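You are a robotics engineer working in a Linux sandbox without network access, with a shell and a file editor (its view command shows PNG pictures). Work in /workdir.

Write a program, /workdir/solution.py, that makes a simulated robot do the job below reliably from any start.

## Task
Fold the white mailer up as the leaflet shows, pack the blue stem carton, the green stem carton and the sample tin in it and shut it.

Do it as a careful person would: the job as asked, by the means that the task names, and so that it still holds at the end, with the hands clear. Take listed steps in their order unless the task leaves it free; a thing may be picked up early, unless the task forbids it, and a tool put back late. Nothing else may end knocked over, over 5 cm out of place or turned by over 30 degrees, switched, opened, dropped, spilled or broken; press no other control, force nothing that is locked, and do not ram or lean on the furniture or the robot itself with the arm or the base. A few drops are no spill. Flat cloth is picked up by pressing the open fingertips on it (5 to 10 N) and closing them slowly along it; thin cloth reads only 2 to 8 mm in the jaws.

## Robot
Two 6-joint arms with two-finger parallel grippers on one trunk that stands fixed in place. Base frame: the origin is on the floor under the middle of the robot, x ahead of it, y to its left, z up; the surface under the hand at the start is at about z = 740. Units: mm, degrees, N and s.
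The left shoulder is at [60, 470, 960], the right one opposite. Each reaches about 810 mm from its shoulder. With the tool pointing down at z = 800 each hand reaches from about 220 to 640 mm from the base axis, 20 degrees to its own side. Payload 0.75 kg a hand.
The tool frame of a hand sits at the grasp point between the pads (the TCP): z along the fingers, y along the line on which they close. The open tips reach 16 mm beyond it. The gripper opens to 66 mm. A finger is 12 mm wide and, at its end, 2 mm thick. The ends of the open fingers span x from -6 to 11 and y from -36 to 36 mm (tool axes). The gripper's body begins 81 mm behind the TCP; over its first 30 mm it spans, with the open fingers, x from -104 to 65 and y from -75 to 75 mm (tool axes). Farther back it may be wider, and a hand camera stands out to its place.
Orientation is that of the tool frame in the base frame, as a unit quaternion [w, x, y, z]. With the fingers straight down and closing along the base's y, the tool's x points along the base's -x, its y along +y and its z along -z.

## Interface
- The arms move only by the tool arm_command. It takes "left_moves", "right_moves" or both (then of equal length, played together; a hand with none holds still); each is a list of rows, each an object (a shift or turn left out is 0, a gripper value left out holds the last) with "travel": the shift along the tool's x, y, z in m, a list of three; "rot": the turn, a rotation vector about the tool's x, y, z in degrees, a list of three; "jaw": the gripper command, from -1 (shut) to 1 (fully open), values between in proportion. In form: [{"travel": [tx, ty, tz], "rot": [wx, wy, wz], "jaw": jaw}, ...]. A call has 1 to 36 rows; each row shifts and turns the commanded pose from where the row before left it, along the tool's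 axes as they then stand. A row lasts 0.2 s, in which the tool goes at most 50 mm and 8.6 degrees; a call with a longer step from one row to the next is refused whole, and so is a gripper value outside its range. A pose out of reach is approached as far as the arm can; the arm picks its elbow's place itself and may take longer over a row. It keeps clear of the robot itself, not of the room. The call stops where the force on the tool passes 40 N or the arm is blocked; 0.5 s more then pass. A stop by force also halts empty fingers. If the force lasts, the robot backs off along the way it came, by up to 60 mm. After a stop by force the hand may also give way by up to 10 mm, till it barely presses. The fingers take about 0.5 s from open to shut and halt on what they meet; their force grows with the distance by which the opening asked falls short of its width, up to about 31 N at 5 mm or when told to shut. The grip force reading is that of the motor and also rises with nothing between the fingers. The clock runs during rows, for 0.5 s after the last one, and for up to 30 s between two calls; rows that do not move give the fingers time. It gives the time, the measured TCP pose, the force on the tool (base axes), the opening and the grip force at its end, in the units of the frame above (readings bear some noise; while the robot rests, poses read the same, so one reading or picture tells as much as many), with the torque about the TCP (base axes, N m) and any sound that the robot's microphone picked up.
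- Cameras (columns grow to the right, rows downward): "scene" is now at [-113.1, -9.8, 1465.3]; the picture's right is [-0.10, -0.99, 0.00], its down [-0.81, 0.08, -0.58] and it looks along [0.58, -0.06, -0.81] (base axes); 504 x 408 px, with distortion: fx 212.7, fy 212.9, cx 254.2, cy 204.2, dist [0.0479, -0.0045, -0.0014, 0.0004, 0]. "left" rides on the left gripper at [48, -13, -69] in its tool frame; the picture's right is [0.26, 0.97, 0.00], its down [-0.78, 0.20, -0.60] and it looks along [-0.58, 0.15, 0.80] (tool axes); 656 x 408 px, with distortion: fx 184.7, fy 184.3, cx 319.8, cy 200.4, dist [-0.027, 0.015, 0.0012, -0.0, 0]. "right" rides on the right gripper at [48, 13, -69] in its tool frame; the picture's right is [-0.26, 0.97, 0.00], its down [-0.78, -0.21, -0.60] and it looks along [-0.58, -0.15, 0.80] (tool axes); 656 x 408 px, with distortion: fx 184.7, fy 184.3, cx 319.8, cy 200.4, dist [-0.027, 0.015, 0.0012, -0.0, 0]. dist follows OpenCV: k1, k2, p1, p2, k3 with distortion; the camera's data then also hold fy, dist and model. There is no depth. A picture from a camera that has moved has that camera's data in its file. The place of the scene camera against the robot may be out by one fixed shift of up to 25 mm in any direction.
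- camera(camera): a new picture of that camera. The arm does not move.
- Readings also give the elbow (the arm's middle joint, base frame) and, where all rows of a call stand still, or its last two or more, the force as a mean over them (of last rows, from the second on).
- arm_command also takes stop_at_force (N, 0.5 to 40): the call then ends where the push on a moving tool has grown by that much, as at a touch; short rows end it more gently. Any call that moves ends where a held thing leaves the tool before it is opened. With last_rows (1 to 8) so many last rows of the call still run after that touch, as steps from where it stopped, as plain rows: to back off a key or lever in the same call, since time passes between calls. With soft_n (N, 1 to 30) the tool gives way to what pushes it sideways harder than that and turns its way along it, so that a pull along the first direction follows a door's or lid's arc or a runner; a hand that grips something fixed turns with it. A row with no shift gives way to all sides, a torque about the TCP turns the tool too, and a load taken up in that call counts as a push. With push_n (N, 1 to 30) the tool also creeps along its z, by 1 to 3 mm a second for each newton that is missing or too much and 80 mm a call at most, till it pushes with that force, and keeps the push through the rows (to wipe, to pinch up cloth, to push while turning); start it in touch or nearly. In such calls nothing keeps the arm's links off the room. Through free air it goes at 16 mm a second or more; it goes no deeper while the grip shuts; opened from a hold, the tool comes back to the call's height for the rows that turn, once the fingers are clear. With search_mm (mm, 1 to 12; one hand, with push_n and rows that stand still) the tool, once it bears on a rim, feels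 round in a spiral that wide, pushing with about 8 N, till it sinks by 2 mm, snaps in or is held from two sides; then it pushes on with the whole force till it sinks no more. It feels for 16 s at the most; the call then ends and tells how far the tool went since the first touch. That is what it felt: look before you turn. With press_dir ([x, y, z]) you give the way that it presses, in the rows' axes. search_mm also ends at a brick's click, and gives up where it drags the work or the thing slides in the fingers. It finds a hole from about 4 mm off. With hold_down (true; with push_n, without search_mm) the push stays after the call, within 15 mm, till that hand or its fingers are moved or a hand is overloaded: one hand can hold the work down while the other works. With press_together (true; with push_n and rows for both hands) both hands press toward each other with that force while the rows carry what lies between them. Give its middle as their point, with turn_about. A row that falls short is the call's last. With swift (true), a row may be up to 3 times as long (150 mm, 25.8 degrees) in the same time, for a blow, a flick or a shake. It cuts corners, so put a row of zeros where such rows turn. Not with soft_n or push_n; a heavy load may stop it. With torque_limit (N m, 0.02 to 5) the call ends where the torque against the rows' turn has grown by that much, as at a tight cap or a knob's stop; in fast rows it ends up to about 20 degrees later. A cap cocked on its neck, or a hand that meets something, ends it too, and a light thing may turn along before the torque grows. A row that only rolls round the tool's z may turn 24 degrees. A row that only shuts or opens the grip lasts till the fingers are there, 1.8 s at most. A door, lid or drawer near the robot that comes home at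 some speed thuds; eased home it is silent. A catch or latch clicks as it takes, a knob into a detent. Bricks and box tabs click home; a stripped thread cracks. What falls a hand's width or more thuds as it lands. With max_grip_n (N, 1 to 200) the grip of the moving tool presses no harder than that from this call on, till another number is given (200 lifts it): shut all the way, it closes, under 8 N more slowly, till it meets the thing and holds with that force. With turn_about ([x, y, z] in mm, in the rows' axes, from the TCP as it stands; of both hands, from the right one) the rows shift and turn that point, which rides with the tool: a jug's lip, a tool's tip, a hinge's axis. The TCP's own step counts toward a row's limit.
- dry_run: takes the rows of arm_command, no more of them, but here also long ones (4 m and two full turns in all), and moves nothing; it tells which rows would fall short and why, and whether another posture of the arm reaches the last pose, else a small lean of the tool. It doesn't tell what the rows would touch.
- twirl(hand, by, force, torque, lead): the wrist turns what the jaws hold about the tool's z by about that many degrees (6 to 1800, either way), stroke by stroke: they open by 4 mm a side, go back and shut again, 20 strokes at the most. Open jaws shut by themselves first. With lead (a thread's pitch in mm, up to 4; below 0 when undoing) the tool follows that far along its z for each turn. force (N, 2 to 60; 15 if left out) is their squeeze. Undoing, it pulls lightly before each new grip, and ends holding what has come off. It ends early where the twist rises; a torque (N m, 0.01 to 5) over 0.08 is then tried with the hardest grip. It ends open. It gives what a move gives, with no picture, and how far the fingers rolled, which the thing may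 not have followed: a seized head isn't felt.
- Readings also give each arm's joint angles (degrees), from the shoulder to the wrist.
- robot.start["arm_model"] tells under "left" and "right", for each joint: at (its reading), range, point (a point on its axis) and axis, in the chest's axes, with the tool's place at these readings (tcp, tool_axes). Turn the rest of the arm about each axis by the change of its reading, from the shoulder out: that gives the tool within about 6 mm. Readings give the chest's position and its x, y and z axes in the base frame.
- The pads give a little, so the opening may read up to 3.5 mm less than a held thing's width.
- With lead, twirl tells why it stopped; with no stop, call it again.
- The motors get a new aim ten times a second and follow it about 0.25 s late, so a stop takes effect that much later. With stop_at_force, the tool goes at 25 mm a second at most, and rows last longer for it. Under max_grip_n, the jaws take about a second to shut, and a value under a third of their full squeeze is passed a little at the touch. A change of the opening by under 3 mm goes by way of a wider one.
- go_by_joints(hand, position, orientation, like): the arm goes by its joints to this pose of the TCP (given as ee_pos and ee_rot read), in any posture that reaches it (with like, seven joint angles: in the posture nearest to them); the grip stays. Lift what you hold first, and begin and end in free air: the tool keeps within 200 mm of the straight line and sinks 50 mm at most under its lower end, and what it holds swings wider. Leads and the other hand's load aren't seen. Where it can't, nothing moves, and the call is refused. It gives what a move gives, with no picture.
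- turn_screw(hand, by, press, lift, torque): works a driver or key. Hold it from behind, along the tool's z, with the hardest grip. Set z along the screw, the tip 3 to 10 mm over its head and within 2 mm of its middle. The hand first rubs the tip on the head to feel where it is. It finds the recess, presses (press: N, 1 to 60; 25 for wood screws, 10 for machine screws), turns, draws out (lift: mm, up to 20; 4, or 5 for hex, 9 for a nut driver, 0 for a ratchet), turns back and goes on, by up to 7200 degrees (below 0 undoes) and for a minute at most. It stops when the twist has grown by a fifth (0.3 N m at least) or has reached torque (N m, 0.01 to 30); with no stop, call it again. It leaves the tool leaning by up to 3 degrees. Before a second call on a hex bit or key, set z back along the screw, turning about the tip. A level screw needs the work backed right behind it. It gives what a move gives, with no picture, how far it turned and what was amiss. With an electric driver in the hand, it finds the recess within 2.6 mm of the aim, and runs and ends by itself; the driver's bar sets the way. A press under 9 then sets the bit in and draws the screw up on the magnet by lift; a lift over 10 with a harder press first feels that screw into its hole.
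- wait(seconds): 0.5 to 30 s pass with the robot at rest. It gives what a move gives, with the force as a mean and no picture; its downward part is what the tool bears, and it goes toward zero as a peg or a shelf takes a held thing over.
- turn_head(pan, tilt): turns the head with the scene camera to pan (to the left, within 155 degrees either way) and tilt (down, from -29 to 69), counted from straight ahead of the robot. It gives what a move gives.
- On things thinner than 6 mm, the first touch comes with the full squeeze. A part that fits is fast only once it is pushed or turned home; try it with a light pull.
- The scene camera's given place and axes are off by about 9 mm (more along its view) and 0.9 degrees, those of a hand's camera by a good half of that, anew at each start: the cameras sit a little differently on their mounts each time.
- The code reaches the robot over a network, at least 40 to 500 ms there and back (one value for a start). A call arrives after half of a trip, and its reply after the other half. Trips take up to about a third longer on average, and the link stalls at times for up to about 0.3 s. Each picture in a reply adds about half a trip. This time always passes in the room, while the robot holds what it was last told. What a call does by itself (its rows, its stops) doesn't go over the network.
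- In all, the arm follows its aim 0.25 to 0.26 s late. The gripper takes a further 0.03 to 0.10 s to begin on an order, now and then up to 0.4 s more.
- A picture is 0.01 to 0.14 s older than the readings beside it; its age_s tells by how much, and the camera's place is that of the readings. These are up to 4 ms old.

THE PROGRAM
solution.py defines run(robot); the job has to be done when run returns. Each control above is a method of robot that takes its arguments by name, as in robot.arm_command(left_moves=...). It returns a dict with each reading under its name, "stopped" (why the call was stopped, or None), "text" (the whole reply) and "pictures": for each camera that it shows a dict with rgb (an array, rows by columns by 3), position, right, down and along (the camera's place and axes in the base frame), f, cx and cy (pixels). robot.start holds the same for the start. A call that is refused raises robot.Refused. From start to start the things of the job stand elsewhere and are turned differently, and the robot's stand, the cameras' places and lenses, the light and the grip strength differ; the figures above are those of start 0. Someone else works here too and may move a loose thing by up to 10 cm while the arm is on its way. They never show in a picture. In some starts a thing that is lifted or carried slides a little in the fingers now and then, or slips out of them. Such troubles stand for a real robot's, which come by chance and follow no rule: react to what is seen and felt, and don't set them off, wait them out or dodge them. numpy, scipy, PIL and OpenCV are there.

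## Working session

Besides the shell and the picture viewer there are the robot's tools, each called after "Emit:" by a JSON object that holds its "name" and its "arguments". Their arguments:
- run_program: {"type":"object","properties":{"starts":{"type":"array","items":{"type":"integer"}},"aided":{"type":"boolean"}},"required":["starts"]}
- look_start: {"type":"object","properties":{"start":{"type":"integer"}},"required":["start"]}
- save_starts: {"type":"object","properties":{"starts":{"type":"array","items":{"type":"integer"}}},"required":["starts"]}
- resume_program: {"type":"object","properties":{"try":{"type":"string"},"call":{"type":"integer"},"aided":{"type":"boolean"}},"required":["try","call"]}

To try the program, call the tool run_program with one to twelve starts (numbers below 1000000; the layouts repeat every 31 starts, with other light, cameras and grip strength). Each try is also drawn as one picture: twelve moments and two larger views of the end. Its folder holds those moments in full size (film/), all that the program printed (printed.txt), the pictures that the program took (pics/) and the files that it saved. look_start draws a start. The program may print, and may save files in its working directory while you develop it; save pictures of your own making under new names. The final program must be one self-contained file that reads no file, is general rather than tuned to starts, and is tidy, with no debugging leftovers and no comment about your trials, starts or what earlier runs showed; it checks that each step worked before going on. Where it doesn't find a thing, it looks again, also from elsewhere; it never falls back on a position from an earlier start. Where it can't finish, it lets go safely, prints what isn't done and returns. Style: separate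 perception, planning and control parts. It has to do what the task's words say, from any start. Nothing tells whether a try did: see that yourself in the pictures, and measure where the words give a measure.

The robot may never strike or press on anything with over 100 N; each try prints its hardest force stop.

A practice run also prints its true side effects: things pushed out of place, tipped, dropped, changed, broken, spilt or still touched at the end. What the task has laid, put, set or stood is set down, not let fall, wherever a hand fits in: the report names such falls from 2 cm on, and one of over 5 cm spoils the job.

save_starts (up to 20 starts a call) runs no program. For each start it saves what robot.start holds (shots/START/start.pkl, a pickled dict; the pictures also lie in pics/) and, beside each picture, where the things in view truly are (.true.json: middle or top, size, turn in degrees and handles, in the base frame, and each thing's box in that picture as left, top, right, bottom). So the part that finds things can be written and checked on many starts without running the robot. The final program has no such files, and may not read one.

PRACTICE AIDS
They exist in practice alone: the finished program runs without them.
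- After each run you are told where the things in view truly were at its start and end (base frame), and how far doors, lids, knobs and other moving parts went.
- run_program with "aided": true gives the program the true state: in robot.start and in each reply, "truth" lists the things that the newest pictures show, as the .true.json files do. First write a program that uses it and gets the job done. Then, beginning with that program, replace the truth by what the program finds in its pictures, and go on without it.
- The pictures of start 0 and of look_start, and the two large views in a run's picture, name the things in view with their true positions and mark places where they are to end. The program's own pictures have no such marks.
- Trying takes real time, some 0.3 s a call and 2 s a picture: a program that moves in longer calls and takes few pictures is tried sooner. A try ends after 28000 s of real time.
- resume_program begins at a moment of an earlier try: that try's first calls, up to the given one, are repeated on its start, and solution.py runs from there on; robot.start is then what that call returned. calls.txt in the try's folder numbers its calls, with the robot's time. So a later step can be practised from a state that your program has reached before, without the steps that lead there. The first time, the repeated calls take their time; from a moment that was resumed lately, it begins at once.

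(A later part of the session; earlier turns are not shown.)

```bash
cd /workdir; for r in 56 57; do echo == $r; cat runs/068_start$r/out.txt | cut -c1-220 | tail -50; done; ls runs/068_start56 | head -40; cat dev/dv.py
```

```text
== 56
174 look 0.94 @389,-12,-88.0 err -2,2,1 front 53 Rfe 17
# 174 stand the back wall up t353 real566
179 look 0.96 @387,-12,-88.1 err -2,2,1
198 look 0.93 @386,-12,-88.5 err -2,3,0 front 48 back 96 Lbe -35 Rbe -35
# 198 stand the front wall up t405 real654
215 look 0.92 @387,-13,-88.4 err -2,2,1 front 90 back 90 Lfe -21 Rfe -21
# 215 fold the right back ear in t450 real720
221 look 0.90 @386,-11,-88.3 err -2,3,1
233 look 0.92 @388,-11,-87.3 err -1,2,1 front 90 back 80 Rbe 83
# 233 fold the right front ear in t508 real807
243 look 0.87 @389,-11,-86.7 err -1,2,0 front 75 back 79 Rfe 88
# 243 lock the right side wall t540 real855
256 look 0.92 @390,-10,-85.5 err -2,2,0 front 91 back 93
259 look 0.88 @390,-10,-85.4 err -2,3,1
270 look 0.87 @391,-10,-84.7 err -2,3,0 Router 34
  >> 280 heard: click, click
287 look 0.62 @391,-11,-84.4 err -3,2,1 Router 90? Rinner 98?
292 look 0.78 @392,-11,-84.1 err -2,2,1 Router 89 Rinner 100
# 292 fold the left back ear in t671 real1088
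  RECENTRE 292 {x 391.8, y -11.2, yaw -84.1}
300 look 0.90 @392,-10,-84.0 err -1,2,1
308 look 0.91 @385,-13,-89.9 err -2,2,0
311 look 0.89 @386,-13,-89.8 err -1,2,0
324 look 0.90 @388,-15,-91.9 err -2,1,0 Lbe 82
# 324 fold the left front ear in t740 real1196
334 look 0.91 @388,-14,-92.0 err -2,2,0 front 86 Lfe 98
# 334 lock the left side wall t771 real1249
342 look 0.91 @390,-15,-93.5 err -2,2,0 front 91 back 87
345 look 0.90 @391,-15,-93.5 err -1,2,1
356 look 0.86 @391,-15,-93.9 err -2,2,0 Louter -1
358 look 0.91 @392,-15,-93.9 err -1,2,0
369 look 0.82 @392,-15,-94.3 err -2,2,1 Louter -1
371 look 0.90 @392,-15,-94.2 err -2,2,1
382 look 0.85 @392,-15,-94.4 err -2,2,1 Louter -0
# 382 lock the left side wall t891 real1441
385 look 0.92 @392,-15,-94.4 err -2,2,1
396 look 0.87 @393,-15,-94.8 err -1,2,0 Louter -1
398 look 0.92 @393,-15,-94.8 err -1,2,0
409 look 0.89 @393,-15,-94.8 err -1,2,0 Louter -0
411 look 0.92 @393,-15,-94.8 err -1,2,0
422 look 0.86 @393,-15,-94.7 err -1,2,0 Louter -1
# 422 lock the left side wall t994 real1583
425 look 0.92 @393,-15,-94.7 err -1,2,0
436 look 0.86 @393,-15,-94.7 err -1,2,0 Louter 0
438 look 0.91 @393,-15,-94.8 err -1,2,0
449 look 0.82 @393,-15,-95.0 err -2,2,1 Louter -0
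451 look 0.88 @393,-15,-95.2 err -2,2,1
462 look 0.86 @393,-15,-95.1 err -2,1,1 Louter -0
# 462 lock the left side wall t1097 real1708
# 462 EXC StepFailed('3 attempts were not enough') ['dv.py:77', '70_job.py:69']
== 57
49 spot b 407,156,1 true 401,156,1 z749
57 look 0.94 @414,-124,-114.0 err 5,-1,-0
65 spot b 561,173,-0 true 555,174,0 z749
# 65 put the green stem carton aside t150 real190
# 67 put the sample tin aside t155 real195
# 68 lay the blank straight t155 real197
73 look 0.95 @414,-124,-114.0 err 5,-1,-0
80 look 0.96 @397,-85,-99.7 err 5,-1,0
87 look 0.94 @388,-19,-92.0 err 5,-0,-0
94 look 0.91 @384,-12,-91.0 err 5,-2,0
# 94 raise the back wall t205 real299
97 look 0.99 @384,-11,-90.9 err 5,-1,0
102 look 0.96 @385,-14,-91.1 err 5,-2,-0
110 look 0.98 @387,-10,-89.9 err 7,-1,-1 Rbe 1
112 look 0.97 @385,-10,-89.5 err 5,-1,-1
120 look 0.95 @386,-5,-87.9 err 6,-1,0 Rbe 1
122 look 0.96 @385,-5,-87.9 err 5,-1,0
130 look 0.95 @385,1,-85.8 err 5,-1,0 Rbe 2
132 look 0.97 @385,1,-85.8 err 5,-1,0
140 look 0.96 @384,6,-84.0 err 5,-1,-0 Rbe 1
# 140 raise the back wall t289 real448
  RECENTRE 140 {x 384.0, y 5.8, yaw -84.0}
147 look 0.95 @384,6,-84.0 err 5,-1,0
154 look 0.73 @374,-5,-86.8 err 5,4,0
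161 look 0.95 @373,-14,-87.4 err 5,-1,-0
168 look 0.94 @379,-11,-89.2 err 5,-1,-0
171 look 0.99 @378,-11,-89.1 err 4,-1,-0
176 look 0.96 @379,-11,-89.2 err 5,-1,-0
184 look 0.95 @379,-4,-89.0 err 5,-1,0 Rbe 1
186 look 0.96 @379,-4,-89.1 err 5,-1,-0
194 look 0.96 @378,3,-88.5 err 5,-1,-1 Rbe -0
196 look 0.97 @378,3,-88.6 err 5,-1,-1
204 look 0.96 @379,9,-88.4 err 6,-1,-0 Rbe 1
206 look 0.96 @378,9,-88.4 err 5,-1,-0
214 look 0.95 @379,16,-88.0 err 6,-1,0 Rbe 1
# 214 raise the back wall t416 real633
  RECENTRE 214 {x 378.6, y 16.2, yaw -88.0}
222 look 0.95 @378,16,-87.8 err 5,-1,0
229 look 0.95 @377,-8,-88.7 err 5,-1,0
232 look 0.99 @377,-8,-88.6 err 5,-1,0
237 look 0.96 @377,-8,-88.8 err 5,-1,0
245 look 0.95 @377,-1,-88.4 err 5,-1,-0 Rbe 1
247 look 0.97 @377,-1,-88.4 err 5,-1,-0
255 look 0.95 @377,5,-88.1 err 5,-1,-0 Rbe 1
257 look 0.97 @377,5,-88.1 err 5,-1,-0
265 look 0.97 @377,13,-87.8 err 5,-1,0 Rbe 1
267 look 0.96 @377,13,-87.7 err 5,-1,0
275 look 0.96 @377,18,-86.6 err 5,-2,0 Rbe 2
# 275 raise the back wall t534 real772
# 275 EXC StepFailed('3 attempts were not enough') ['dv.py:77', '70_job.py:69']
calls.txt
ck_0.pkl
ck_130.pkl
ck_174.pkl
ck_198.pkl
ck_215.pkl
ck_233.pkl
ck_243.pkl
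ck_292.pkl
ck_324.pkl
ck_334.pkl
ck_382.pkl
ck_422.pkl
ck_462.pkl
ck_47.pkl
ck_66.pkl
ck_68.pkl
ck_69.pkl
ck_99.pkl
film
film.png
log.pkl
out.txt
pics
printed.txt
solution.py
"""dev harness: loads src/*.py as module `sol`, logs calls, keeps checkpoints"""
import traceback,sys,glob,types,pickle,os,time,numpy as np
np.set_printoptions(suppress=True,linewidth=200,precision=2)
sol=types.ModuleType('sol');sys.modules['sol']=sol
for f in sorted(glob.glob('/workdir/src/*.py')): exec(compile(open(f).read(),f,'exec'),sol.__dict__)
globals().update({k:v for k,v in sol.__dict__.items() if not k.startswith('__')})
def load(p):
    out=[];f=open(p,'rb')
    while True:
        try: out.append(pickle.load(f))
        except EOFError: return out
class Log:
    def __init__(s,robot,n=0):
        s.r=robot; s.start=robot.start; s.Refused=robot.Refused; s.f=open('log.pkl','wb'); pickle.dump(('start',{},robot.start),s.f); s.last=robot.start; s.n=n; s.truth={}; s.w=None; s.fresh=set(); s.seen=set()
    def note(s,name,**k):
        pickle.dump(('note',dict(name=name,n=s.n,**k),None),s.f); s.f.flush()
    def __getattr__(s,n):
        def f(**k):
            r=getattr(s.r,n)(**k); s.n+=1; pickle.dump((n,dict(k,n=s.n),r),s.f); s.f.flush()
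            if 'left_ee_pos' in r: s.last=r
            if r.get('stopped'): P('STOP',s.n,r['stopped'][:95])
            for l in r['text'].split('\n'):
                if n!='camera' and not l.startswith(('time','left_','right_','chest','head ','stop','left joints','right joints')): P('  >>',s.n,l)
            if r.get('truth'):
                s.fresh={t['name'] for t in r['truth']}; s.seen|=s.fresh; s.truth.update({t['name']:t for t in r['truth']})
            return r
        return f
_out=None
def P(*a):
    global _out
    if _out is None: _out=open('out.txt','w')
    def f(x):
        if isinstance(x,dict): return '{'+', '.join(f'{short(k)} {v:.1f}' if isinstance(v,(float,int)) else f'{k} {v}' for k,v in x.items() if not isinstance(v,(float,int)) or abs(v)>.25)+'}'
        if isinstance(x,float): return f'{x:.2f}'
        return x
    print(*map(f,a),file=_out,flush=True)
def short(k): return k.replace('left ','L').replace('right ','R').replace('front ear','fe').replace('back ear','be')
TN={'front':'front wall','back':'back wall','lid':'lid','tuck':'tuck flap'}
for s_ in HANDS: TN.update({f'{s_} front ear':f'{s_} front ear',f'{s_} back ear':f'{s_} back ear',f'{s_} wing':f'{s_} lid wing',f'{s_} outer':f'{s_} outer wall',f'{s_} top':f'{s_} wall top',f'{s_} inner':f'{s_} inner wall'})
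def true_state(T,only=None):
    m={}
    if 'white mailer' in T:
        t=T['white mailer'];m.update(x=t['centre'][0],y=t['centre'][1],yaw=t['yaw'],dz=t['centre'][2]-741.5 if t['centre'][2]>742 else 0,tilt=t['tilt'])
    for k,n in TN.items():
        n='white mailer '+n
        if n in T and (only is None or n in only): m[k]=T[n]['now']
    return m
def tell(w,label=''):
    r=w.robot;P(r.n,label,'t',r.last['time'],true_state(r.truth,r.fresh))
    r.note('state',label=label,truth=true_state(r.truth),mailer=dict(w.mailer or {}),arms={h:(a.model,a.joints,a.opening) for h,a in w.hands.arms.items()})
def tips(w,*hs):
    B=inverse(w.mailer.frame)
    for h in hs or HANDS: P('    ',h,'tip',(B@w.hands[h].pose)[:3,3].round(1),'goal',(B@w.hands[h].goal_pose)[:3,3].round(1),'F',(B[:3,:3]@w.robot.last[h+'_contact_force']).round(),'w',w.hands[h].opening)
def save(job,label=''):
    w=job.work; r=w.robot;w.robot=w.hands.robot=None; t=job.troubles; job.troubles=None
    pickle.dump((job,r.n,r.truth,label),open(f'ck_{r.n}.pkl','wb'));w.robot=w.hands.robot=r; job.troubles=t
def begin(robot,ck=None):
    sol.print=P
    if not ck: return sol.Job(Log(robot)),None
    job,n,T,label=pickle.load(open(glob.glob(f'/workdir/runs/{ck[0]}*/ck_{ck[1]}.pkl')[0],'rb')); w=job.work; w.robot=w.hands.robot=Log(robot,n);w.robot.truth=T
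    job.troubles=StepFailed,robot.Refused
    if 'left_ee_pos' in robot.start:
        for a in w.hands.arms.values(): a.read(robot.start)
    for a in w.hands.arms.values(): a.in_step=getattr(a,'in_step',True)
    return job,label
def go(robot,ck=None,until=None,attempts=None):
    job,label=begin(robot,ck); steps=list(job.steps()); r=job.work.robot; t0=time.time()
    if attempts: sol.ATTEMPTS=attempts
    while label and steps[0][0]!=label: steps.pop(0)
    try:
        for what,done,action,*args in steps:
            if until and until in what: save(job,what); P('#',r.n,'UNTIL',what); return job
            def check():
                ok=done()
                if not ok: save(job,what); P('#',r.n,what,f't{r.last.get("time",0):.0f} real{time.time()-t0:.0f}')
                return ok
            job.do(what,check,action,*args)
        job.free_hands(); P('#',r.n,'ALL DONE',f't{r.last.get("time",0):.0f} real{time.time()-t0:.0f}')
    except Exception as e:
        P('#',r.n,'EXC',repr(e),[f'{os.path.basename(t.filename)}:{t.lineno}' for t in traceback.extract_tb(e.__traceback__)])
    return job
_recover=sol.Job.recover
def recover(self):
    P('  at',[f'{t.name}:{t.lineno}' for t in traceback.extract_tb(sys.exc_info()[2]) if 'src' in t.filename]); _recover(self)
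sol.Job.recover=recover
_view=sol.Workplace.view
def view(self,camera,*a,**k):
    v=_view(self,camera,*a,**k);r=self.robot
    r.note('view',cam=camera,camera=v.camera,spread=v.spread,truth=true_state(r.truth),fresh=true_state(r.truth,r.fresh),mailer=dict(self.mailer or {}),arms={h:(a.model,a.joints,a.opening) for h,a in self.hands.arms.items()});return v
sol.Workplace.view=view

_take=sol.Hands.take
def take(self,reply):
    r=_take(self,reply)
    if hasattr(self.robot,'note'): self.robot.note('servo',truth=true_state(self.robot.truth),d={h:(a.goal.copy(),a.aim.copy(),a.way.copy(),a.joints.copy(),a.push.copy(),a.opening) for h,a in self.arms.items()})
    return r
sol.Hands.take=take

# ---- clearance helpers
from scipy.spatial import ConvexHull
def planes(b): return np.unique(ConvexHull(b).equations.round(5),axis=0)
def sdf(b,p): e=planes(b); return (p@e[:,:3].T+e[:,3]).max(1)
def dense(b,n=7):
    s=np.linspace(0,1,n)[:,None,None,None]; return (s*b[:,None]+(1-s)*b[None]).reshape(-1,3)
PP={}
for i_,(n_,p_) in enumerate(PANELS.items()):
    lo,hi=p_.outline.min(0),p_.outline.max(0); g=cuboid(np.arange(lo[0],hi[0],3),np.arange(lo[1],hi[1],3),[0])
    PP[n_]=np.r_[g[p_.outside_by(g)<0],EDGES.points[EDGES.panel==i_]]
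BN=['f-','f+','r-','r+','rail','wrist','mount','cam','fore','upper']
PLATFORM=cuboid((-300,200),(-700,700),(600,833))
def clear(w,state,mailer=None,lim=8):
    """state {hand:(pose,opening)}"""
    out=[];bl={}
    for h in HANDS:
        a=w.hands[h]
        if h in state:
            j=a.model.posture(state[h][0])
            if j is None: out.append(f'{h} UNREACHABLE'); continue
            if a.model.margin(j)<8 or abs(j[4])<12: out.append(f'{h} joints {j.round()}')
            bl[h]=a.model.blocks(j,state[h][1])
        else: bl[h]=a.model.blocks(a.joints,a.opening)
    for h in bl:
        if h not in state: continue
        for n,b in zip(BN[:9],bl[h]):
            if n[0]!='f' or n=='fore':
                if b[:,2].min()-TABLE_Z<lim: out.append(f'{h[0]}.{n}-table {b[:,2].min()-TABLE_Z:.0f}')
            d=sdf(PLATFORM,dense(b)).min()
            if d<lim+8: out.append(f'{h[0]}.{n}-platform {d:.0f}')
            for pn,f in (mailer or w.mailer).panel_frames().items():
                d=sdf(b,apply(f,PP[pn])).min()-1.5
                if d<(lim if n[:2] not in('f-','f+') else 2): out.append(f'{h[0]}.{n}-{short(pn)} {d:.0f}')
    if len(bl)==2:
        d=min((min(sdf(a,dense(b)).min(),sdf(b,dense(a)).min()),m,n) for m,a in zip(BN[:9],bl['left']) for n,b in zip(BN[:9],bl['right']))
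        if d[0]<25: out.append(f'l.{d[1]}-r.{d[2]} {d[0]:.0f}')
    return '; '.join(out)
def truth(w,*names):
    t=true_state(w.robot.truth,w.robot.fresh); return {short(k):t.get(k,'?') for k in names}
def mir(h,T): return T if h=='right' else np.diag((-1,1,1,1.))@T@np.diag((1,-1,1,1.))
def fin(p,R,op,toward): return pose(np.array(p,float)-R[:,1]*np.sign(R[:,1]@toward)*op/2-R[:,0]*np.clip(R[:,0]@toward*30,-1,1)*4.9,R)
def ftip(w,h,toward):
    T=inverse(w.mailer.frame)@w.hands[h].pose; return (T[:3,3]+T[:3,1]*np.sign(T[:3,1]@toward)*w.hands[h].opening/2+T[:3,0]*np.clip(T[:3,0]@toward*10,-1,1)*4.9).round(1)
def sync(w):
    t=true_state(w.robot.truth); w.mailer=w.mailer.changed({k:v for k,v in t.items() if k in CREASES})
_route=sol.Surroundings.route
def route(self,target,opening,detours):
    r=_route(self,target,opening,detours); s=self.shortfall(r,opening)
    if s>4: P('  !! route short',self.arm.name,round(s),len(r))
    return r
sol.Surroundings.route=route
_spot=sol.Workplace.spot
def spot(self,hand,thing,*a):
    ok=_spot(self,hand,thing,*a); t=self.robot.truth.get(thing.name); p=thing.place
    P(self.robot.n,'spot',thing.name[0],f'{p[0,3]:.0f},{p[1,3]:.0f},{wrapped(bearing(p[:3,0]),180):.0f}' if ok else 'NONE',*([f'true {t["centre"][0]:.0f},{t["centre"][1]:.0f},{wrapped(t["yaw"],180):.0f} z{t["centre"][2]:.0f}'+(f' TILT {t["tilt"]}' if t['tilt'] else '')] if t else []))
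    return ok
sol.Workplace.spot=spot
_look=sol.Workplace.look
def look(self,*cams,**k):
    r=self.robot; before=dict(self.mailer); r.seen=set(); f=_look(self,*cams,**k); t=true_state(r.truth,r.seen); M=self.mailer
    r.note('look',before=before,kw=k,after=dict(M)); ex=k.get('expect') or {}
    P(r.n,f'look {f.agreement:.2f} @{M["x"]:.0f},{M["y"]:.0f},{M["yaw"]:.1f}',*([f'err {M["x"]-t["x"]:.0f},{M["y"]-t["y"]:.0f},{M["yaw"]-t["yaw"]:.0f}'+(f' TILT {t["tilt"]}' if t['tilt'] else '')] if 'x' in t else []),
      *[f'{short(n)} {M[n]:.0f}'+('' if f.confirms(n) else '?')+(f'(TRUE {t[n]:.0f})' if abs(t.get(n,M[n])-M[n])>3 else '') for n in CREASES if n in ex or abs(t.get(n,M[n])-M[n])>3 or abs(M[n]-before[n])>3])
    return f
sol.Workplace.look=look
_play=sol.Hands.play
def play(self,joint_paths,*a,**k):
    msg=set()
    for h,p in joint_paths.items():
        p=np.array([self[h].goal]+list(p))
        if abs(np.diff(p,axis=0)).max()>14: msg.add(f'{h} joint step {abs(np.diff(p,axis=0)).max(0).round()} pitch {abs(p[:,4]).min():.0f}')
        if p[:,2].min()<-56: msg.add(f'{h} far {p[:,2].min():.0f}')
    if msg: P('  !!',self.robot.n+1,*msg)
    return _play(self,joint_paths,*a,**k)
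sol.Hands.play=play

_sh=sol.Job.slide_home
def slide_home_(self,l):
    if self.laid_straight: P('  RECENTRE',self.work.robot.n,{k:self.mailer[k] for k in HOME})
    _sh(self,l)
sol.Job.slide_home=slide_home_
```

```bash
cd /workdir; cat src/50_plan.py; cat dev/where.py dev/it.py dev/txt.py dev/lk.py
```

```text
# ======================================================================
# Planning
# ======================================================================


def attitude(along, camera_side):
    """The hand's rotation with the fingers along one direction and its camera toward another."""
    z = unit(along)
    y = unit(np.cross(z, camera_side))
    return np.c_[np.cross(y, z), y, z]


def parking_pose(hand):
    return pose((330, -SIDE[hand] * 400, TABLE_Z + 240), attitude(-UP, -X_AXIS))


def gap_to_stand(points):
    return np.maximum(points[:, 0] - STAND_X, points[:, 2] - STAND_Z).min()


def survey_poses(model, mailer, count=9):
    """Poses from which a hand's camera sees the flat blank, chosen to reveal the arm's errors."""
    middle = apply(mailer.frame, (0, 40, 0))
    outward = unit((middle - model.shoulder) * (1, 1, 0))
    sideways = np.cross(UP, outward)
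    random = np.random.default_rng(0)
    options = []
    for _ in range(3000):
        lean, sway, twist, ahead, aside, height = random.uniform((-.4, -.8, -170, -130, -130, 70),
                                                                 (1.1, .8, 170, 100, 130, 160))
        rotation = attitude(lean * outward + sway * sideways - UP, -outward) @ turn(UP * twist)
        target = pose(middle + ahead * outward + aside * sideways + height * UP, rotation)
        camera = target @ model.camera_mount
        sight = camera[:3, :3] @ unit((0, -0.25, 1))
        if sight[2] > -0.7 or sight @ unit(middle - camera[:3, 3]) < 0.93:
            continue
        joints = model.posture(target)
        if (joints is not None and model.margin(joints) > 8 and joints[4] > 20 and joints[2] > -58
                and gap_to_stand(apply(target, hand_shape(FULL_OPENING)[0])) > 55):
            effects = [difference(model.camera(joints, errors), camera)
                       for errors in model.errors + np.diag(ArmModel.ERROR_SPREAD) * 0.1]
            options.append((target, joints, np.array(effects) * 10 / np.repeat((0.5, 0.15), 3)))
        if len(options) == 80:
            break
    information, chosen = np.eye(len(ArmModel.ERROR_SPREAD)), []
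    for _ in range(min(count, len(options))):
        gains = [np.linalg.slogdet(information + effects @ effects.T)[1] for _, _, effects in options]
        chosen.append(options.pop(int(np.argmax(gains))))
        information = information + chosen[-1][2] @ chosen[-1][2].T
    return [target for target, joints, _ in sorted(chosen, key=lambda option: option[1][5])]


def for_hand(hand, frame):
    """A pose in the mailer's frame that was laid out for the right hand, for either hand."""
    return frame if hand == "right" else np.diag((-1.0, 1, 1, 1)) @ frame @ np.diag((1.0, -1, 1, 1))


def stance(hand, along, camera_side):
    """A hand's rotation in the mailer's frame, given as for the right hand."""
    return for_hand(hand, pose(rotation=attitude(along, camera_side)))[:3, :3]


@functools.cache
def finger_points(opening):
    """Points along the edges of both fingers, in the hand's frame."""
    return np.concatenate([filled(block, 20) for block in finger_blocks(opening)])


def touching(mailer, name, spot, rotation, face=-1, opening=0.0):
    """The hand's pose with the shut fingers, or one open one, against a panel's outer (-1) or inner face."""
    panel_frame = mailer.panel_frames()[name]
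    rotation, normal = mailer.frame[:3, :3] @ rotation, panel_frame[:3, 2] * face
    hand = fingertip_at(apply(panel_frame, (*spot, 0)), rotation, opening, normal)
    points = finger_points(opening)
    points = apply(inverse(panel_frame) @ hand, points[points[:, 1] * (rotation[:, 1] @ normal) * opening >= 0])
    depth = (-face * points[PANELS[name].outside_by(points) < 0, 2]).max()
    return shifted(hand, normal * (depth + HALF_THICK))


def folding_force(mailer, crease, name, spot):
    """The force at a spot of a panel that bends a crease on."""
    frames, hinge = mailer.panel_frames(), PANELS[crease]
    way = np.cross(frames[crease][:3, :3] @ hinge.axis, apply(frames[name], (*spot, 0)) - apply(frames[crease], hinge.pivot))
    return way / (way @ way) * CREASE_STRENGTH * np.ptp(hinge.outline @ hinge.axis[:2])


def angles_between(first, last, step=5.0):
    return np.linspace(first, last, int(abs(last - first) / step) + 2)


def edge_path(mailer, name, spot, rotation, angles, press, opening):
    """Poses in which the pad of the outer finger carries a panel's free edge along its arc."""
    outward = np.cross(UP, PANELS[name].axis)
    corner = np.array([-4.9 * np.clip(30 * rotation[2, 0], -1, 1), np.sign(rotation[:, 1] @ outward) * opening / 2, 0])
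    rotation = mailer.frame[:3, :3] @ rotation
    edge = np.r_[spot, -HALF_THICK]
    corner[2] = np.clip(apply(mailer.panel_frames()[name], edge)[2] - TABLE_Z, 0, 12) / rotation[2, 2]
    frames = [mailer.changed({name: angle}).panel_frames()[name] for angle in angles]
    return [pose(apply(frame, edge - press * outward) - rotation @ corner, rotation) for frame in frames]


def fingertip_at(point, rotation, opening, toward):
    """The hand's pose that puts the inner edge of the fingertip lying toward a direction at a point."""
    return pose(point - rotation[:, 1] * np.sign(rotation[:, 1] @ toward) * opening / 2, rotation)


def leaning(hand, tilt, toward=0.0, camera=180.0):
    """A hand's rotation in the mailer's frame; headings are given as for the right hand."""
    rotation = turn(np.cross(UP, heading(toward)) * tilt) @ attitude(-UP, heading(camera))
    return for_hand(hand, pose(rotation=rotation))[:3, :3]


def pressing(mailer, hand, spot, rotation, opening):
    """The hand's pose with its fingertips on the flat card; the spot is given as for the right hand."""
    lowest = (finger_points(opening) @ rotation[2]).min()
    return mailer.frame @ pose((SIDE[hand] * spot[0], spot[1], HALF_THICK - lowest), rotation)


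@functools.cache
def panel_points(name):
    panel = PANELS[name]
    low, high = panel.outline.min(0) + 3, panel.outline.max(0)
    grid = cuboid(np.arange(low[0], high[0], 8), np.arange(low[1], high[1], 8), [0])
    return np.r_[grid[panel.outside_by(grid) < 0], outline_samples(panel.outline, 5)[0]]


@functools.cache
def hand_shape(opening):
    """Corners of a hand's blocks, their bounding planes, and where each block's planes begin."""
    blocks = finger_blocks(opening) + HAND_BODY
    planes = [np.unique(ConvexHull(block).equations.round(5), axis=0) for block in blocks]
    return (np.concatenate([filled(block, 3) for block in blocks]), np.concatenate(planes),
            np.cumsum([0] + [len(part) for part in planes[:-1]]))


def hand_gap(hand, opening, points):
    """How far a hand keeps from the nearest of some points."""
    _, planes, starts = hand_shape(round(opening))
    return np.maximum.reduceat(planes[:, :3] @ apply(inverse(hand), points).T + planes[:, 3:], starts).min()


def obstacle_points(mailer, blocks):
    card = [apply(frame, panel_points(name)) for name, frame in mailer.panel_frames().items()]
    return np.concatenate(card + [filled(block, 8) for block in blocks])


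class Surroundings:
    """What one hand has to keep clear of on its way: the mailer, the things, the other arm, table and stand."""

    def __init__(self, arm, other, mailer, things):
        self.arm = arm
        other_arm = [filled(block, 4) for block in other.model.blocks(other.joints, other.opening)]
        self.points = np.concatenate([obstacle_points(mailer, things)] + other_arm)

    def clearance(self, joints, opening):
        hand, pivots, _ = self.arm.model.chain(joints)
        corners = apply(hand, hand_shape(round(opening))[0])
        forearm, offsets = pivots[4] - pivots[2], self.points - pivots[2]
        offsets -= np.outer(np.clip(offsets @ forearm / (forearm @ forearm), 0, 1), forearm)
        return min(hand_gap(hand, opening, self.points), corners[:, 2].min() - TABLE_Z, gap_to_stand(corners) - 15,
                   np.linalg.norm(offsets, axis=1).min() - 40)

    def shortfall(self, route, opening):
        """By how much a route through the given postures comes too close; next to its ends it may come closer."""
        path = self.arm.model.joint_path(route, 12.0, 3.0)
        gaps = np.array([self.clearance(joints, opening) for joints in path])
        steps = np.arange(len(path))
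        return (np.minimum(np.minimum(gaps[0] + steps, gaps[-1] + steps[::-1]) - 3, 25) - gaps).max()

    def route(self, target, opening, detours):
        """Postures that lead to a pose: straight, or by the first detour that keeps clear."""
        model, best = self.arm.model, None
        for detour in [[]] + detours:
            route = [self.arm.goal] + [model.posture(place) for place in detour + [target]]
            if all(joints is not None for joints in route):
                shortfall = self.shortfall(route, opening)
                if best is None or shortfall < best[0]:
                    best = shortfall, route
                if shortfall <= 2:
                    break
        if best is None:
            raise StepFailed(f"the {self.arm.name} hand cannot reach that far")
        return best[1]
"""where.py RUN hand a b names...: tip in the true mailer frame per call"""
from dv import *
run,h,a,b=sys.argv[1:5]; L=load(glob.glob(f'/workdir/runs/{run}*/log.pkl')[0]); off=np.array([-.6,3.5,.6]) if 'OFF' not in os.environ else np.array(eval(os.environ['OFF']))
m=[k['arms'][h][0] for n,k,r in L if n=='note' and k['name']=='view'][-1]; last=None
for n,k,r in L:
    if n not in('note','start'): last=(n,k,r)
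    elif n=='note' and k['name']=='servo' and int(a)<=k['n']<=int(b) and last:
        t=k['truth']; B=inverse(Mailer({'x':t['x']+off[0],'y':t['y']+off[1],'yaw':t['yaw']+off[2]}).frame); g,aim,_,j,push,op=k['d'][h]
        print(k['n'],''.join(x[0] for x in last[1] if x.endswith('moves')) or last[0][:4],'tip',(B@m.hand(j))[:3,3].round(1),'goal',(B@m.hand(g))[:3,3].round(),'F',(B[:3,:3]@last[2][h+'_contact_force']).round(),op,'@',t['x'],t['y'],t['yaw'],t['tilt'],*[t.get(x) for x in sys.argv[5:]])
"""it.py RUN hand a b: hand, things and mailer per call"""
from dv import *
run,h,a,b=sys.argv[1:5]; L=load(glob.glob(f'/workdir/runs/{run}*/log.pkl')[0]); T={}
m=[k['arms'][h][0] for n,k,r in L if n=='note' and k['name']=='view'][-1]
for n,k,r in L:
    if n not in('note','start'):
        last=(n,k,r); T.update({t['name']:t for t in r.get('truth') or []}); fr={t['name'] for t in r.get('truth') or []}
    elif n=='note' and k['name']=='servo' and int(a)<=k['n']<=int(b):
        g,aim,_,j,push,op=k['d'][h]
        print(k['n'],''.join(x[0] for x in last[1] if x.endswith('moves')) or last[0][:4],'tip',m.hand(j)[:3,3].round(1),'goal',m.hand(g)[:3,3].round(),'F',np.round(last[2][h+'_contact_force']),op,*[f"{x[0]}{T[x]['centre']} {T[x]['yaw']:.0f}/{T[x]['tilt']}".replace('.0','') for x in ('white mailer','blue stem carton','green stem carton','sample tin') if x in fr and (len(sys.argv)<6 or x[0] in sys.argv[5])])
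"""txt.py RUN n...: reply text"""
from dv import *
L=load(glob.glob(f'/workdir/runs/{sys.argv[1]}*/log.pkl')[0])
for n,k,r in L:
    if n not in('note','start') and str(k['n']) in sys.argv[2:]:
        print('---',k['n'],n,{a:(len(b) if isinstance(b,list) else b) for a,b in k.items()}); print('\n'.join(l for l in r['text'].split('\n') if not l.startswith(('chest','head')) and 'elbow' not in l and '_rot' not in l))
"""lk.py RUN n...: redo a logged look and draw it"""
from looks import *
ims=[]
for l in looks(sys.argv[1]):
    if 'after' in l and str(l['n']) in sys.argv[2:]:
        views=[mk(*v) for v in l['views']]; ex=eval(os.environ['EX']) if 'EX' in os.environ else l['kw'].get('expect') or {}
        g=Mailer(l['before']).changed({n:v[1] for n,v in ex.items()}); t=time.time()
        f=refit_mailer(views,g,{n:(v[0],v[2]) for n,v in ex.items()})
        print(l['n'],round(f.agreement,2),round(time.time()-t,1),[v.name for v in views])
        for i,n in enumerate(PANELS):
            if n in ex or n!='floor' and abs(f.mailer[n]-l['truth'].get(n,0))>3: print('  ',n,round(f.mailer[n],1),'true',l['truth'].get(n),'found',f.found[i].round(1),'of',f.expected[i].round(1),'margin',round(f.margins.get(n,-1),1))
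        ims.append(draw(f,None))
W=max(i.shape[1] for i in ims); cv2.imwrite('/workdir/pics/m.png',np.concatenate([np.pad(i,((0,0),(0,W-i.shape[1]),(0,0))) for i in ims])[:,:,::-1])
```

```bash
cd /workdir/dev; OFF=5,-1,0 python3 where.py 068_start57 right 97 124 "right back ear" | cut -c1-170; echo; OFF=5,-1,0 python3 where.py 068_start57 left 97 124 "right back ear" | cut -c1-170
```

```text
98 l tip [146.6  -0.8  52.5] goal [148.  -1.  48.] F [-3.  2. -6.] 29.9 @ 379.0 -10.0 -91.0 0 0.0
99 l tip [146.4  -0.7  52.8] goal [148.  -1.  48.] F [-2.  2. -6.] 29.9 @ 379.0 -10.0 -91.0 0 0.0
100 l tip [145.1  -0.6  52.9] goal [147.  -1.  48.] F [-2.  2. -5.] 29.9 @ 379.0 -11.0 -91.0 0 0.0
101 r tip [108.6  71.1  76.6] goal [104.  74.  86.] F [ 11. -15.   1.] 66.0 @ 380.0 -12.0 -91.0 0 0.0
103 r tip [110.3  71.7   7.2] goal [107.  75.  14.] F [-3.  4.  5.] 66.0 @ 380.0 -12.0 -91.0 0 0.0
104 r tip [110.7  72.2   6.1] goal [107.  75.   6.] F [-1.  2. 20.] 66.0 @ 380.0 -12.0 -91.0 0 0.0
105 r tip [117.5  72.7   3.1] goal [109.  73.   6.] F [ 4. -2. 14.] 37.7 @ 380.0 -11.0 -90.0 0 0.0
106 r tip [105.1  69.3  24.2] goal [102.  71.  30.] F [ 2. -2. -6.] 37.7 @ 380.0 -9.0 -89.0 0 1.4
107 r tip [103.7  69.8  25. ] goal [102.  71.  30.] F [-5.  8. -6.] 65.5 @ 380.0 -9.0 -89.0 0 1.4
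108 r tip [104.3  68.9  34. ] goal [102.  71.  40.] F [-3.  6. -8.] 65.5 @ 380.0 -9.0 -89.0 0 1.4
109 r tip [105.4  68.2  61.2] goal [102.  71.  68.] F [ 1. -2. -8.] 65.5 @ 380.0 -9.0 -89.0 0 1.4
111 r tip [110.9  72.3  78.7] goal [107.  75.  86.] F [ 1. -2. -8.] 65.5 @ 380.0 -9.0 -89.0 0 1.4
113 r tip [110.3  69.6   6.4] goal [106.  74.  14.] F [-3.  3.  7.] 65.5 @ 380.0 -9.0 -89.0 0 1.4
114 r tip [110.2  69.9   6.1] goal [106.  74.   6.] F [ 3. -2. 20.] 65.8 @ 380.0 -9.0 -89.0 0 1.4
115 r tip [117.1  72.3   3.3] goal [108.  74.   6.] F [ 8. -6. 16.] 38.2 @ 380.0 -7.0 -89.0 0 0.8
116 r tip [105.6  70.4  23.8] goal [102.  72.  29.] F [ 1. -1. -9.] 37.7 @ 380.0 -4.0 -88.0 0 0.9
117 r tip [104.9  70.8  25.3] goal [102.  72.  29.] F [-2.  3. -7.] 65.8 @ 380.0 -4.0 -88.0 0 0.9
118 r tip [103.4  72.3  35.1] goal [102.  72.  39.] F [-6. 10. -8.] 65.8 @ 380.0 -4.0 -88.0 0 0.9
119 r tip [105.2  69.   60.2] goal [102.  72.  68.] F [ 1. -2. -7.] 65.8 @ 380.0 -4.0 -88.0 0 0.9
121 r tip [108.9  73.4  78.5] goal [106.  76.  86.] F [ 0. -2. -8.] 65.8 @ 380.0 -4.0 -88.0 0 0.9
123 r tip [109.8  71.7   6.2] goal [106.  76.  14.] F [-3.  3.  6.] 65.8 @ 380.0 -4.0 -88.0 0 0.9
124 r tip [109.8  72.2   6.1] goal [106.  76.   6.] F [-1.  2. 20.] 66.0 @ 380.0 -4.0 -88.0 0 0.9

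98 l tip [-4.8  3.4 12.9] goal [-5.  5. 12.] F [-1. -1.  4.] 40.0 @ 379.0 -10.0 -91.0 0 0.0
99 l tip [-7.   2.8  4.4] goal [-5.  5.  4.] F [-10.  -6.  21.] 40.0 @ 379.0 -10.0 -91.0 0 0.0
100 l tip [-7.6  2.8  4.4] goal [-6.  5.  4.] F [-18.  -9.  21.] 40.0 @ 379.0 -11.0 -91.0 0 0.0
101 r tip [-7.   2.1  4.8] goal [-7.  4.  4.] F [2. 1. 1.] 40.0 @ 380.0 -12.0 -91.0 0 0.0
103 r tip [-7.   2.1  4.8] goal [-7.  4.  4.] F [ 2.  2. -1.] 40.0 @ 380.0 -12.0 -91.0 0 0.0
104 r tip [-7.1  2.   4.6] goal [-7.  4.  4.] F [ 1.  2. -1.] 40.0 @ 380.0 -12.0 -91.0 0 0.0
105 r tip [-6.3  2.1  4.6] goal [-5.  4.  4.] F [ 1. -0.  0.] 40.0 @ 380.0 -11.0 -90.0 0 0.0
106 r tip [-4.3  2.3  4.7] goal [-3.  4.  4.] F [-0.  0. -0.] 40.0 @ 380.0 -9.0 -89.0 0 1.4
107 r tip [-4.3  2.3  4.7] goal [-3.  4.  4.] F [ 1.  1. -0.] 40.0 @ 380.0 -9.0 -89.0 0 1.4
108 r tip [-4.4  2.3  4.7] goal [-3.  4.  4.] F [ 1.  1. -0.] 40.0 @ 380.0 -9.0 -89.0 0 1.4
109 r tip [-4.4  2.3  4.7] goal [-3.  4.  4.] F [2. 1. 1.] 40.0 @ 380.0 -9.0 -89.0 0 1.4
111 r tip [-4.4  2.3  4.7] goal [-3.  4.  4.] F [1. 1. 0.] 40.0 @ 380.0 -9.0 -89.0 0 1.4
113 r tip [-4.4  2.2  4.7] goal [-3.  4.  4.] F [1. 0. 0.] 40.0 @ 380.0 -9.0 -89.0 0 1.4
114 r tip [-4.7  2.1  4.9] goal [-3.  4.  4.] F [ 0. -0.  1.] 40.0 @ 380.0 -9.0 -89.0 0 1.4
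115 r tip [-2.7  2.1  4.8] goal [-1.  4.  4.] F [ 1. -0.  0.] 40.0 @ 380.0 -7.0 -89.0 0 0.8
116 r tip [0.1 2.2 4.9] goal [2. 4. 4.] F [ 0. -0.  0.] 40.0 @ 380.0 -4.0 -88.0 0 0.9
117 r tip [0.1 2.2 4.9] goal [2. 4. 4.] F [ 1. -1. -1.] 40.0 @ 380.0 -4.0 -88.0 0 0.9
118 r tip [0.1 2.2 4.9] goal [2. 4. 4.] F [-0. -0.  0.] 40.0 @ 380.0 -4.0 -88.0 0 0.9
119 r tip [0.1 2.2 4.9] goal [2. 4. 4.] F [-1.  0. -0.] 40.0 @ 380.0 -4.0 -88.0 0 0.9
121 r tip [0.2 2.1 4.9] goal [2. 4. 4.] F [ 0.  0. -1.] 40.0 @ 380.0 -4.0 -88.0 0 0.9
123 r tip [0.2 2.1 4.9] goal [2. 4. 4.] F [ 0.  1. -0.] 40.0 @ 380.0 -4.0 -88.0 0 0.9
124 r tip [0.2 2.1 4.9] goal [2. 4. 4.] F [-0.  0.  0.] 40.0 @ 380.0 -4.0 -88.0 0 0.9
```

```bash
cd /workdir/dev; OFF=-2,2,0.5 python3 where.py 068_start56 left 343 370 "left outer" "left top" "left inner" | cut -c1-170; echo; OFF=-2,2,0.5 python3 where.py 068_start56 right 257 270 "right outer" "right top" "right inner" | cut -c1-170
```

```text
343 r tip [-189.3   -8.5  110. ] goal [-191.   -7.  110.] F [ 5. 11. -4.] 65.7 @ 392.0 -17.0 -94.0 0 0.0 -0.1 0.1
344 l tip [-190.4    0.3   82.7] goal [-191.    0.   84.] F [-4. -5.  3.] 65.7 @ 392.0 -17.0 -94.0 0 0.0 -0.1 0.1
346 l tip [-188.6    1.8   14. ] goal [-191.    1.   12.] F [1. 2. 4.] 65.7 @ 392.0 -17.0 -94.0 0 0.0 -0.1 0.1
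347 l tip [-189.9   -0.6    5.7] goal [-191.    1.    4.] F [-3. -3. 10.] 65.7 @ 392.0 -17.0 -94.0 0 0.0 -0.1 0.1
348 l tip [-196.1    1.     3.5] goal [-191.    1.    4.] F [-8. -5. 10.] 45.8 @ 392.0 -17.0 -94.0 0 -0.0 -0.1 -0.0
349 l tip [-176.3    0.7   64.5] goal [-91.  -0. 126.] F [ 2.  4. -7.] 44.1 @ 393.0 -18.0 -94.0 0 0.6 -0.6 -0.6
350 l tip [-133.9   -0.6  109.3] goal [-90.  -0. 126.] F [ -8. -10.   0.] 44.1 @ 393.0 -17.0 -94.0 0 0.6 -0.6 -0.6
351 l tip [-89.4  -0.9 128.5] goal [-90.  -0. 126.] F [-7. -6.  1.] 44.1 @ 393.0 -17.0 -94.0 0 0.6 -0.6 -0.6
352 l tip [-88.5  -0.4 128.1] goal [-90.  -0. 126.] F [-12. -12.  -1.] 65.9 @ 393.0 -17.0 -94.0 0 0.6 -0.6 -0.6
353 l tip [-156.8    1.   146.7] goal [-160.   -0.  146.] F [ 9. 13. -3.] 65.9 @ 393.0 -17.0 -94.0 0 0.6 -0.6 -0.6
354 l tip [-157.3    0.7  146.4] goal [-160.   -0.  146.] F [10. 12. -2.] 65.9 @ 393.0 -17.0 -94.0 0 0.6 -0.6 -0.6
357 l tip [-187.6    2.4   86.7] goal [-191.    2.   84.] F [2. 2. 5.] 65.9 @ 393.0 -17.0 -94.0 0 0.6 -0.6 -0.6
359 l tip [-189.6    2.3   15.1] goal [-191.    2.   13.] F [3. 3. 5.] 65.9 @ 393.0 -17.0 -94.0 0 0.6 -0.6 -0.6
360 l tip [-191.2    0.6    5.7] goal [-191.    2.    5.] F [-4. -6.  8.] 65.9 @ 393.0 -17.0 -94.0 0 0.6 -0.6 -0.6
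361 l tip [-196.4   -0.8    3.6] goal [-191.   -1.    5.] F [-8. -3. 10.] 45.6 @ 393.0 -17.0 -95.0 0 0.6 -0.6 -0.6
362 l tip [-174.6   -0.7   65.4] goal [-90.  -1. 126.] F [-1. -1. -8.] 44.1 @ 394.0 -17.0 -95.0 0 0.3 -0.3 -0.2
363 l tip [-133.5   -2.3  111.4] goal [-90.  -1. 126.] F [-11. -12.   1.] 44.1 @ 394.0 -17.0 -95.0 0 0.3 -0.3 -0.2
364 l tip [-88.7  -1.9 129.9] goal [-90.  -1. 126.] F [-12. -11.  -0.] 44.1 @ 394.0 -17.0 -95.0 0 0.3 -0.3 -0.2
365 l tip [-88.3  -2.1 129.5] goal [-90.  -1. 126.] F [-12. -13.  -0.] 65.9 @ 394.0 -17.0 -95.0 0 0.3 -0.3 -0.2
366 l tip [-156.7   -1.3  148.5] goal [-160.   -2.  146.] F [10. 13. -1.] 65.9 @ 394.0 -17.0 -95.0 0 0.3 -0.3 -0.2
367 l tip [-157.1   -1.5  148.5] goal [-160.   -2.  146.] F [10. 13. -3.] 65.9 @ 394.0 -17.0 -95.0 0 0.3 -0.3 -0.2
370 l tip [-189.1   -1.3   88.4] goal [-191.   -1.   84.] F [2. 3. 6.] 65.9 @ 394.0 -17.0 -95.0 0 0.3 -0.3 -0.2

257 l tip [190.4  -4.4 111. ] goal [191.  -5. 110.] F [  1. -10.   2.] 65.9 @ 392.0 -12.0 -86.0 0 0.0 1.0 1.0
258 r tip [187.8  -0.4  86. ] goal [190.   0.  85.] F [-2.  4.  5.] 65.9 @ 392.0 -13.0 -86.0 0 0.0 1.0 1.0
260 r tip [188.9   1.   13.8] goal [190.   1.  13.] F [-2.  2.  5.] 65.9 @ 392.0 -13.0 -86.0 0 0.0 1.0 1.0
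261 r tip [189.4   0.8   6.7] goal [190.   1.   5.] F [ 0.  1. 14.] 65.9 @ 392.0 -13.0 -86.0 0 0.0 1.0 1.0
262 r tip [196.2   1.1   4.1] goal [190.   1.   5.] F [ 8. -2. 14.] 45.4 @ 392.0 -13.0 -86.0 0 -0.0 0.9 1.0
263 r tip [178.7  -0.4  63.9] goal [ 89.  -2. 126.] F [ 4. -2. -8.] 44.1 @ 393.0 -13.0 -85.0 0 16.7 12.8 11.9
264 r tip [136.3  -0.8 110.4] goal [ 89.  -2. 126.] F [ 10. -14.  -0.] 44.1 @ 393.0 -13.0 -85.0 0 48.9 9.4 8.6
265 r tip [ 90.6  -0.7 128.5] goal [ 89.  -2. 126.] F [ 10. -12.   0.] 43.9 @ 393.0 -13.0 -85.0 0 72.7 7.7 7.0
266 r tip [ 91.5   0.2 128.1] goal [ 89.  -2. 126.] F [ 2. -1. -1.] 65.9 @ 393.0 -13.0 -85.0 0 69.1 5.7 5.3
267 r tip [158.1  -3.6 146.5] goal [159.  -3. 146.] F [-7. 12. -4.] 65.9 @ 393.0 -13.0 -85.0 0 69.1 0.7 0.8
268 r tip [159.8  -5.  146.6] goal [159.  -3. 146.] F [-4.  6. -5.] 65.9 @ 393.0 -13.0 -85.0 0 69.1 0.7 0.8
```

```bash
cd /workdir; for r in 51 112; do echo == $r; sed -n '/raise the back/,$p' runs/068_start$r/out.txt | cut -c1-170 | grep -v "far -" | tail -75; done
```

```text
== 51
# 92 raise the back wall t191 real281
95 look 0.99 @383,-11,-90.0 err 1,-5,-1
100 look 0.97 @384,-12,-90.1 err 1,-5,-1
108 look 0.97 @386,-12,-89.3 err 2,-5,-0 Rbe 1
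110 look 0.97 @385,-12,-89.4 err 1,-5,-0
118 look 0.97 @386,-12,-88.6 err 1,-5,-1 Rbe 1
120 look 0.97 @386,-12,-88.5 err 1,-5,-1
128 look 0.97 @387,-11,-87.8 err 1,-5,-1 Rbe 1
130 look 0.97 @387,-11,-87.8 err 1,-5,-1
STOP 133 stopped in row 6 (left hand): the force on the tool passed its limit at 40 N (the readings are 
141 look 0.97 @387,-12,-87.1 err 1,-6,-1 Rbe -0
# 141 raise the back wall t274 real431
144 look 0.97 @387,-11,-87.2 err 1,-5,-1
152 look 0.97 @388,-11,-86.4 err 1,-5,-0 Rbe 1
154 look 0.97 @388,-11,-86.4 err 1,-5,-0
162 look 0.98 @389,-11,-85.8 err 2,-5,-1 Rbe 1
164 look 0.96 @389,-11,-85.8 err 2,-5,-1
172 look 0.97 @389,-11,-85.3 err 2,-5,-0 Rbe 1
174 look 0.97 @388,-11,-85.3 err 1,-5,-0
182 look 0.97 @390,-10,-83.8 err 2,-5,-1 Rbe 6
# 182 raise the back wall t336 real553
  RECENTRE 182 {x 389.7, y -9.8, yaw -83.8}
189 look 0.94 @388,-10,-83.9 err 1,-6,-1
196 look 0.95 @384,-12,-89.7 err 1,-5,-1
199 look 0.99 @384,-12,-89.6 err 1,-5,-1
204 look 0.97 @384,-13,-89.6 err 1,-5,-1
212 look 0.97 @385,-13,-89.4 err 1,-5,-0 Rbe 12
226 look 0.90 @385,-14,-89.4 err 1,-5,-0 back 48 Rbe 14
# 226 raise the front wall t419 real679
232 look 0.98 @383,-12,-89.5 err 0,-4,-0
237 look 0.99 @384,-14,-89.4 err 1,-5,-0
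245 look 0.97 @386,-13,-90.6 err 1,-5,-1 Rfe 6
247 look 0.98 @386,-13,-90.5 err 1,-5,-1
255 look 0.97 @387,-13,-90.6 err 2,-5,-1 Rfe 9(TRUE 14)
270 look 0.94 @389,-13,-89.2 err 1,-5,-0 front 54 Rfe 16
# 270 stand the back wall up t509 real813
275 look 0.96 @388,-12,-89.4 err 2,-5,-0
295 look 0.94 @387,-13,-90.1 err 2,-4,-1 front 52 back 94 Lbe -29 Rbe -29
# 295 stand the front wall up t564 real906
312 look 0.92 @388,-13,-89.9 err 2,-4,-1 front 91 back 90 Lfe -23 Rfe -23
# 312 fold the right back ear in t609 real992
318 look 0.89 @386,-12,-89.5 err 1,-5,-1
330 look 0.91 @386,-13,-89.6 err 1,-5,-1 front 91 back 78 Rbe 84
# 330 fold the right front ear in t666 real1074
340 look 0.88 @388,-13,-88.7 err 1,-5,-1 front 76 back 78 Rfe 88
# 340 lock the right side wall t697 real1129
353 look 0.93 @389,-12,-88.0 err 1,-5,-1 front 91 back 93
356 look 0.91 @389,-13,-87.8 err 1,-5,-1
367 look 0.93 @391,-13,-86.9 err 2,-5,-1 Router 33
  >> 378 heard: click, click
385 look 0.77 @390,-11,-86.7 err 0,-2,-1 Router 86(TRUE 90) Rinner 53(TRUE 99)
# 385 lock the right side wall t815 real1315
408 look 0.77 @390,-14,-86.5 err 0,-5,-1 Router 88 Rtop 52(TRUE 81) Rinner 78(TRUE 98)
# 408 lock the right side wall t846 real1374
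431 look 0.66 @389,-15,-86.4 err 0,-5,-0 Router 88 Rtop 52(TRUE 82) Rinner 79(TRUE 97)
# 431 lock the right side wall t878 real1431
# 431 EXC StepFailed('3 attempts were not enough') ['dv.py:77', '70_job.py:69']
== 112
# 87 raise the back wall t195 real280
90 look 1.00 @386,-7,-90.3 err -4,2,-0
95 look 0.97 @387,-8,-90.4 err -3,1,-0
STOP 98 stopped in row 7 (left hand): the force on the tool passed its limit at 40 N (the readings are 
STOP 101 stopped in row 1 (left hand): the force on the tool passed its limit at 40 N (the readings are 
108 look 0.98 @389,-7,-88.8 err -3,1,0 Rbe 8
123 look 0.87 @388,-8,-88.9 err -3,1,0 back 49 Rbe 14
# 123 raise the front wall t272 real416
129 look 0.98 @387,-8,-88.9 err -4,1,0
134 look 0.99 @387,-8,-88.8 err -4,1,0
142 look 0.95 @388,-9,-89.0 err -4,0,0 Rfe 1(TRUE 5)
144 look 0.98 @388,-9,-89.1 err -4,0,-0 Rfe 1(TRUE 5)
152 look 0.93 @388,-9,-89.1 err -4,0,-0 Rfe 8?(TRUE 21)
166 look 0.95 @392,-7,-87.1 err -4,1,-0 front 54 Rfe 22
# 166 stand the back wall up t367 real594
171 look 0.94 @389,-5,-87.3 err -3,1,-0
191 look 0.91 @388,-7,-87.9 err -4,1,0 front 50 back 94 Lbe -30 Rbe -30
# 191 stand the front wall up t425 real697
207 look 0.91 @390,-7,-87.5 err -3,1,-0 front 90 back 90 Lfe -20 Rfe -17
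# 207 fold the right back ear in t471 real785
213 look 0.87 @389,-5,-87.4 err -4,1,-0
225 look 0.90 @390,-6,-87.6 err -4,1,-1 front 90 back 78 Rbe 86
# 225 fold the right front ear in t530 real868
235 look 0.87 @395,-4,-84.6 err -4,1,0 front 74 back 78 Rfe 92
# 235 lock the right side wall t563 real928
  RECENTRE 235 {x 395.1, y -4.1, yaw -84.6}
243 look 0.90 @394,-3,-84.6 err -4,1,-1
250 look 0.90 @386,-11,-89.9 err -4,1,0
254 look 0.82 @386,-11,-89.8 err -4,1,0
269 look 0.89 @387,-11,-89.3 err -4,1,-0 front 91 back 93
272 look 0.87 @388,-11,-89.1 err -3,1,-0
283 look 0.81 @389,-12,-88.6 err -3,1,0 Router -0
285 look 0.92 @389,-12,-88.6 err -3,1,0
296 look 0.68 @392,-11,-86.6 err -4,1,0 back 91?(TRUE 79) Rwing -0?(TRUE 6) Router 34 Rtop -0(TRUE 7)
319 look 0.73 @393,-11,-86.4 err -3,1,-0 back 91?(TRUE 82) Rwing -0?(TRUE 6) Router 51 Rtop 52(TRUE 45) Rinner 59(TRUE 65)
# 319 lock the right side wall t776 real1277
STOP 339 stopped in row 4 (right hand): the force on the tool passed its limit at 40 N (the readings are
Trouble while trying to lock the right side wall: a hand met more force than it may
  at ['do:63', 'close_side:272', 'lock_side:300', 'withdraw:126', 'move:209', 'follow:206', 'play:183', 'send:135']
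352 look 0.91 @391,-1,-87.8 err -1,1,0 Rwing -0(TRUE 6) Rtop 52?(TRUE 12) Rinner 59?(TRUE 72)
357 look 0.77 @387,-0,-88.3 err -5,2,-0 Rbe 90?(TRUE 87) Rwing -0?(TRUE 6) Rtop 51(TRUE 12) Rinner 59?(TRUE 72)
360 look 0.81 @388,-1,-88.1 err -4,1,-0 Rbe 90?(TRUE 87) Rwing -0?(TRUE 6) Rtop 51(TRUE 12) Rinner 24(TRUE 72)
# 360 lock the right side wall t856 real1400
364 look 0.68 @389,-0,-87.7 err -3,2,0 Rwing -0?(TRUE 6) Rtop 51?(TRUE 12) Rinner 24?(TRUE 72)
STOP 372 stopped in row 7 (right hand): the force on the tool passed its limit at 40 N (the readings are
Trouble while trying to lock the right side wall: a hand met more force than it may
  at ['do:63', 'close_side:271', 'roll_side:288', 'move:209', 'follow:206', 'play:183', 'send:135']
384 look 0.89 @390,0,-87.9 err -2,2,0 Rfe 90?(TRUE 93) Rwing -0?(TRUE 7) Rtop 51?(TRUE 18) Rinner 24?(TRUE 72)
389 look 0.81 @388,-1,-88.0 err -4,1,0 Rwing -0?(TRUE 7) Rtop 52(TRUE 18) Rinner 25(TRUE 72)
392 look 0.87 @388,-1,-88.0 err -4,1,0 Rwing 6 Rtop 52(TRUE 18) Rinner 25(TRUE 72)
# 392 lock the right side wall t943 real1507
# 392 EXC StepFailed('3 attempts were not enough') ['dv.py:77', '70_job.py:69']
```

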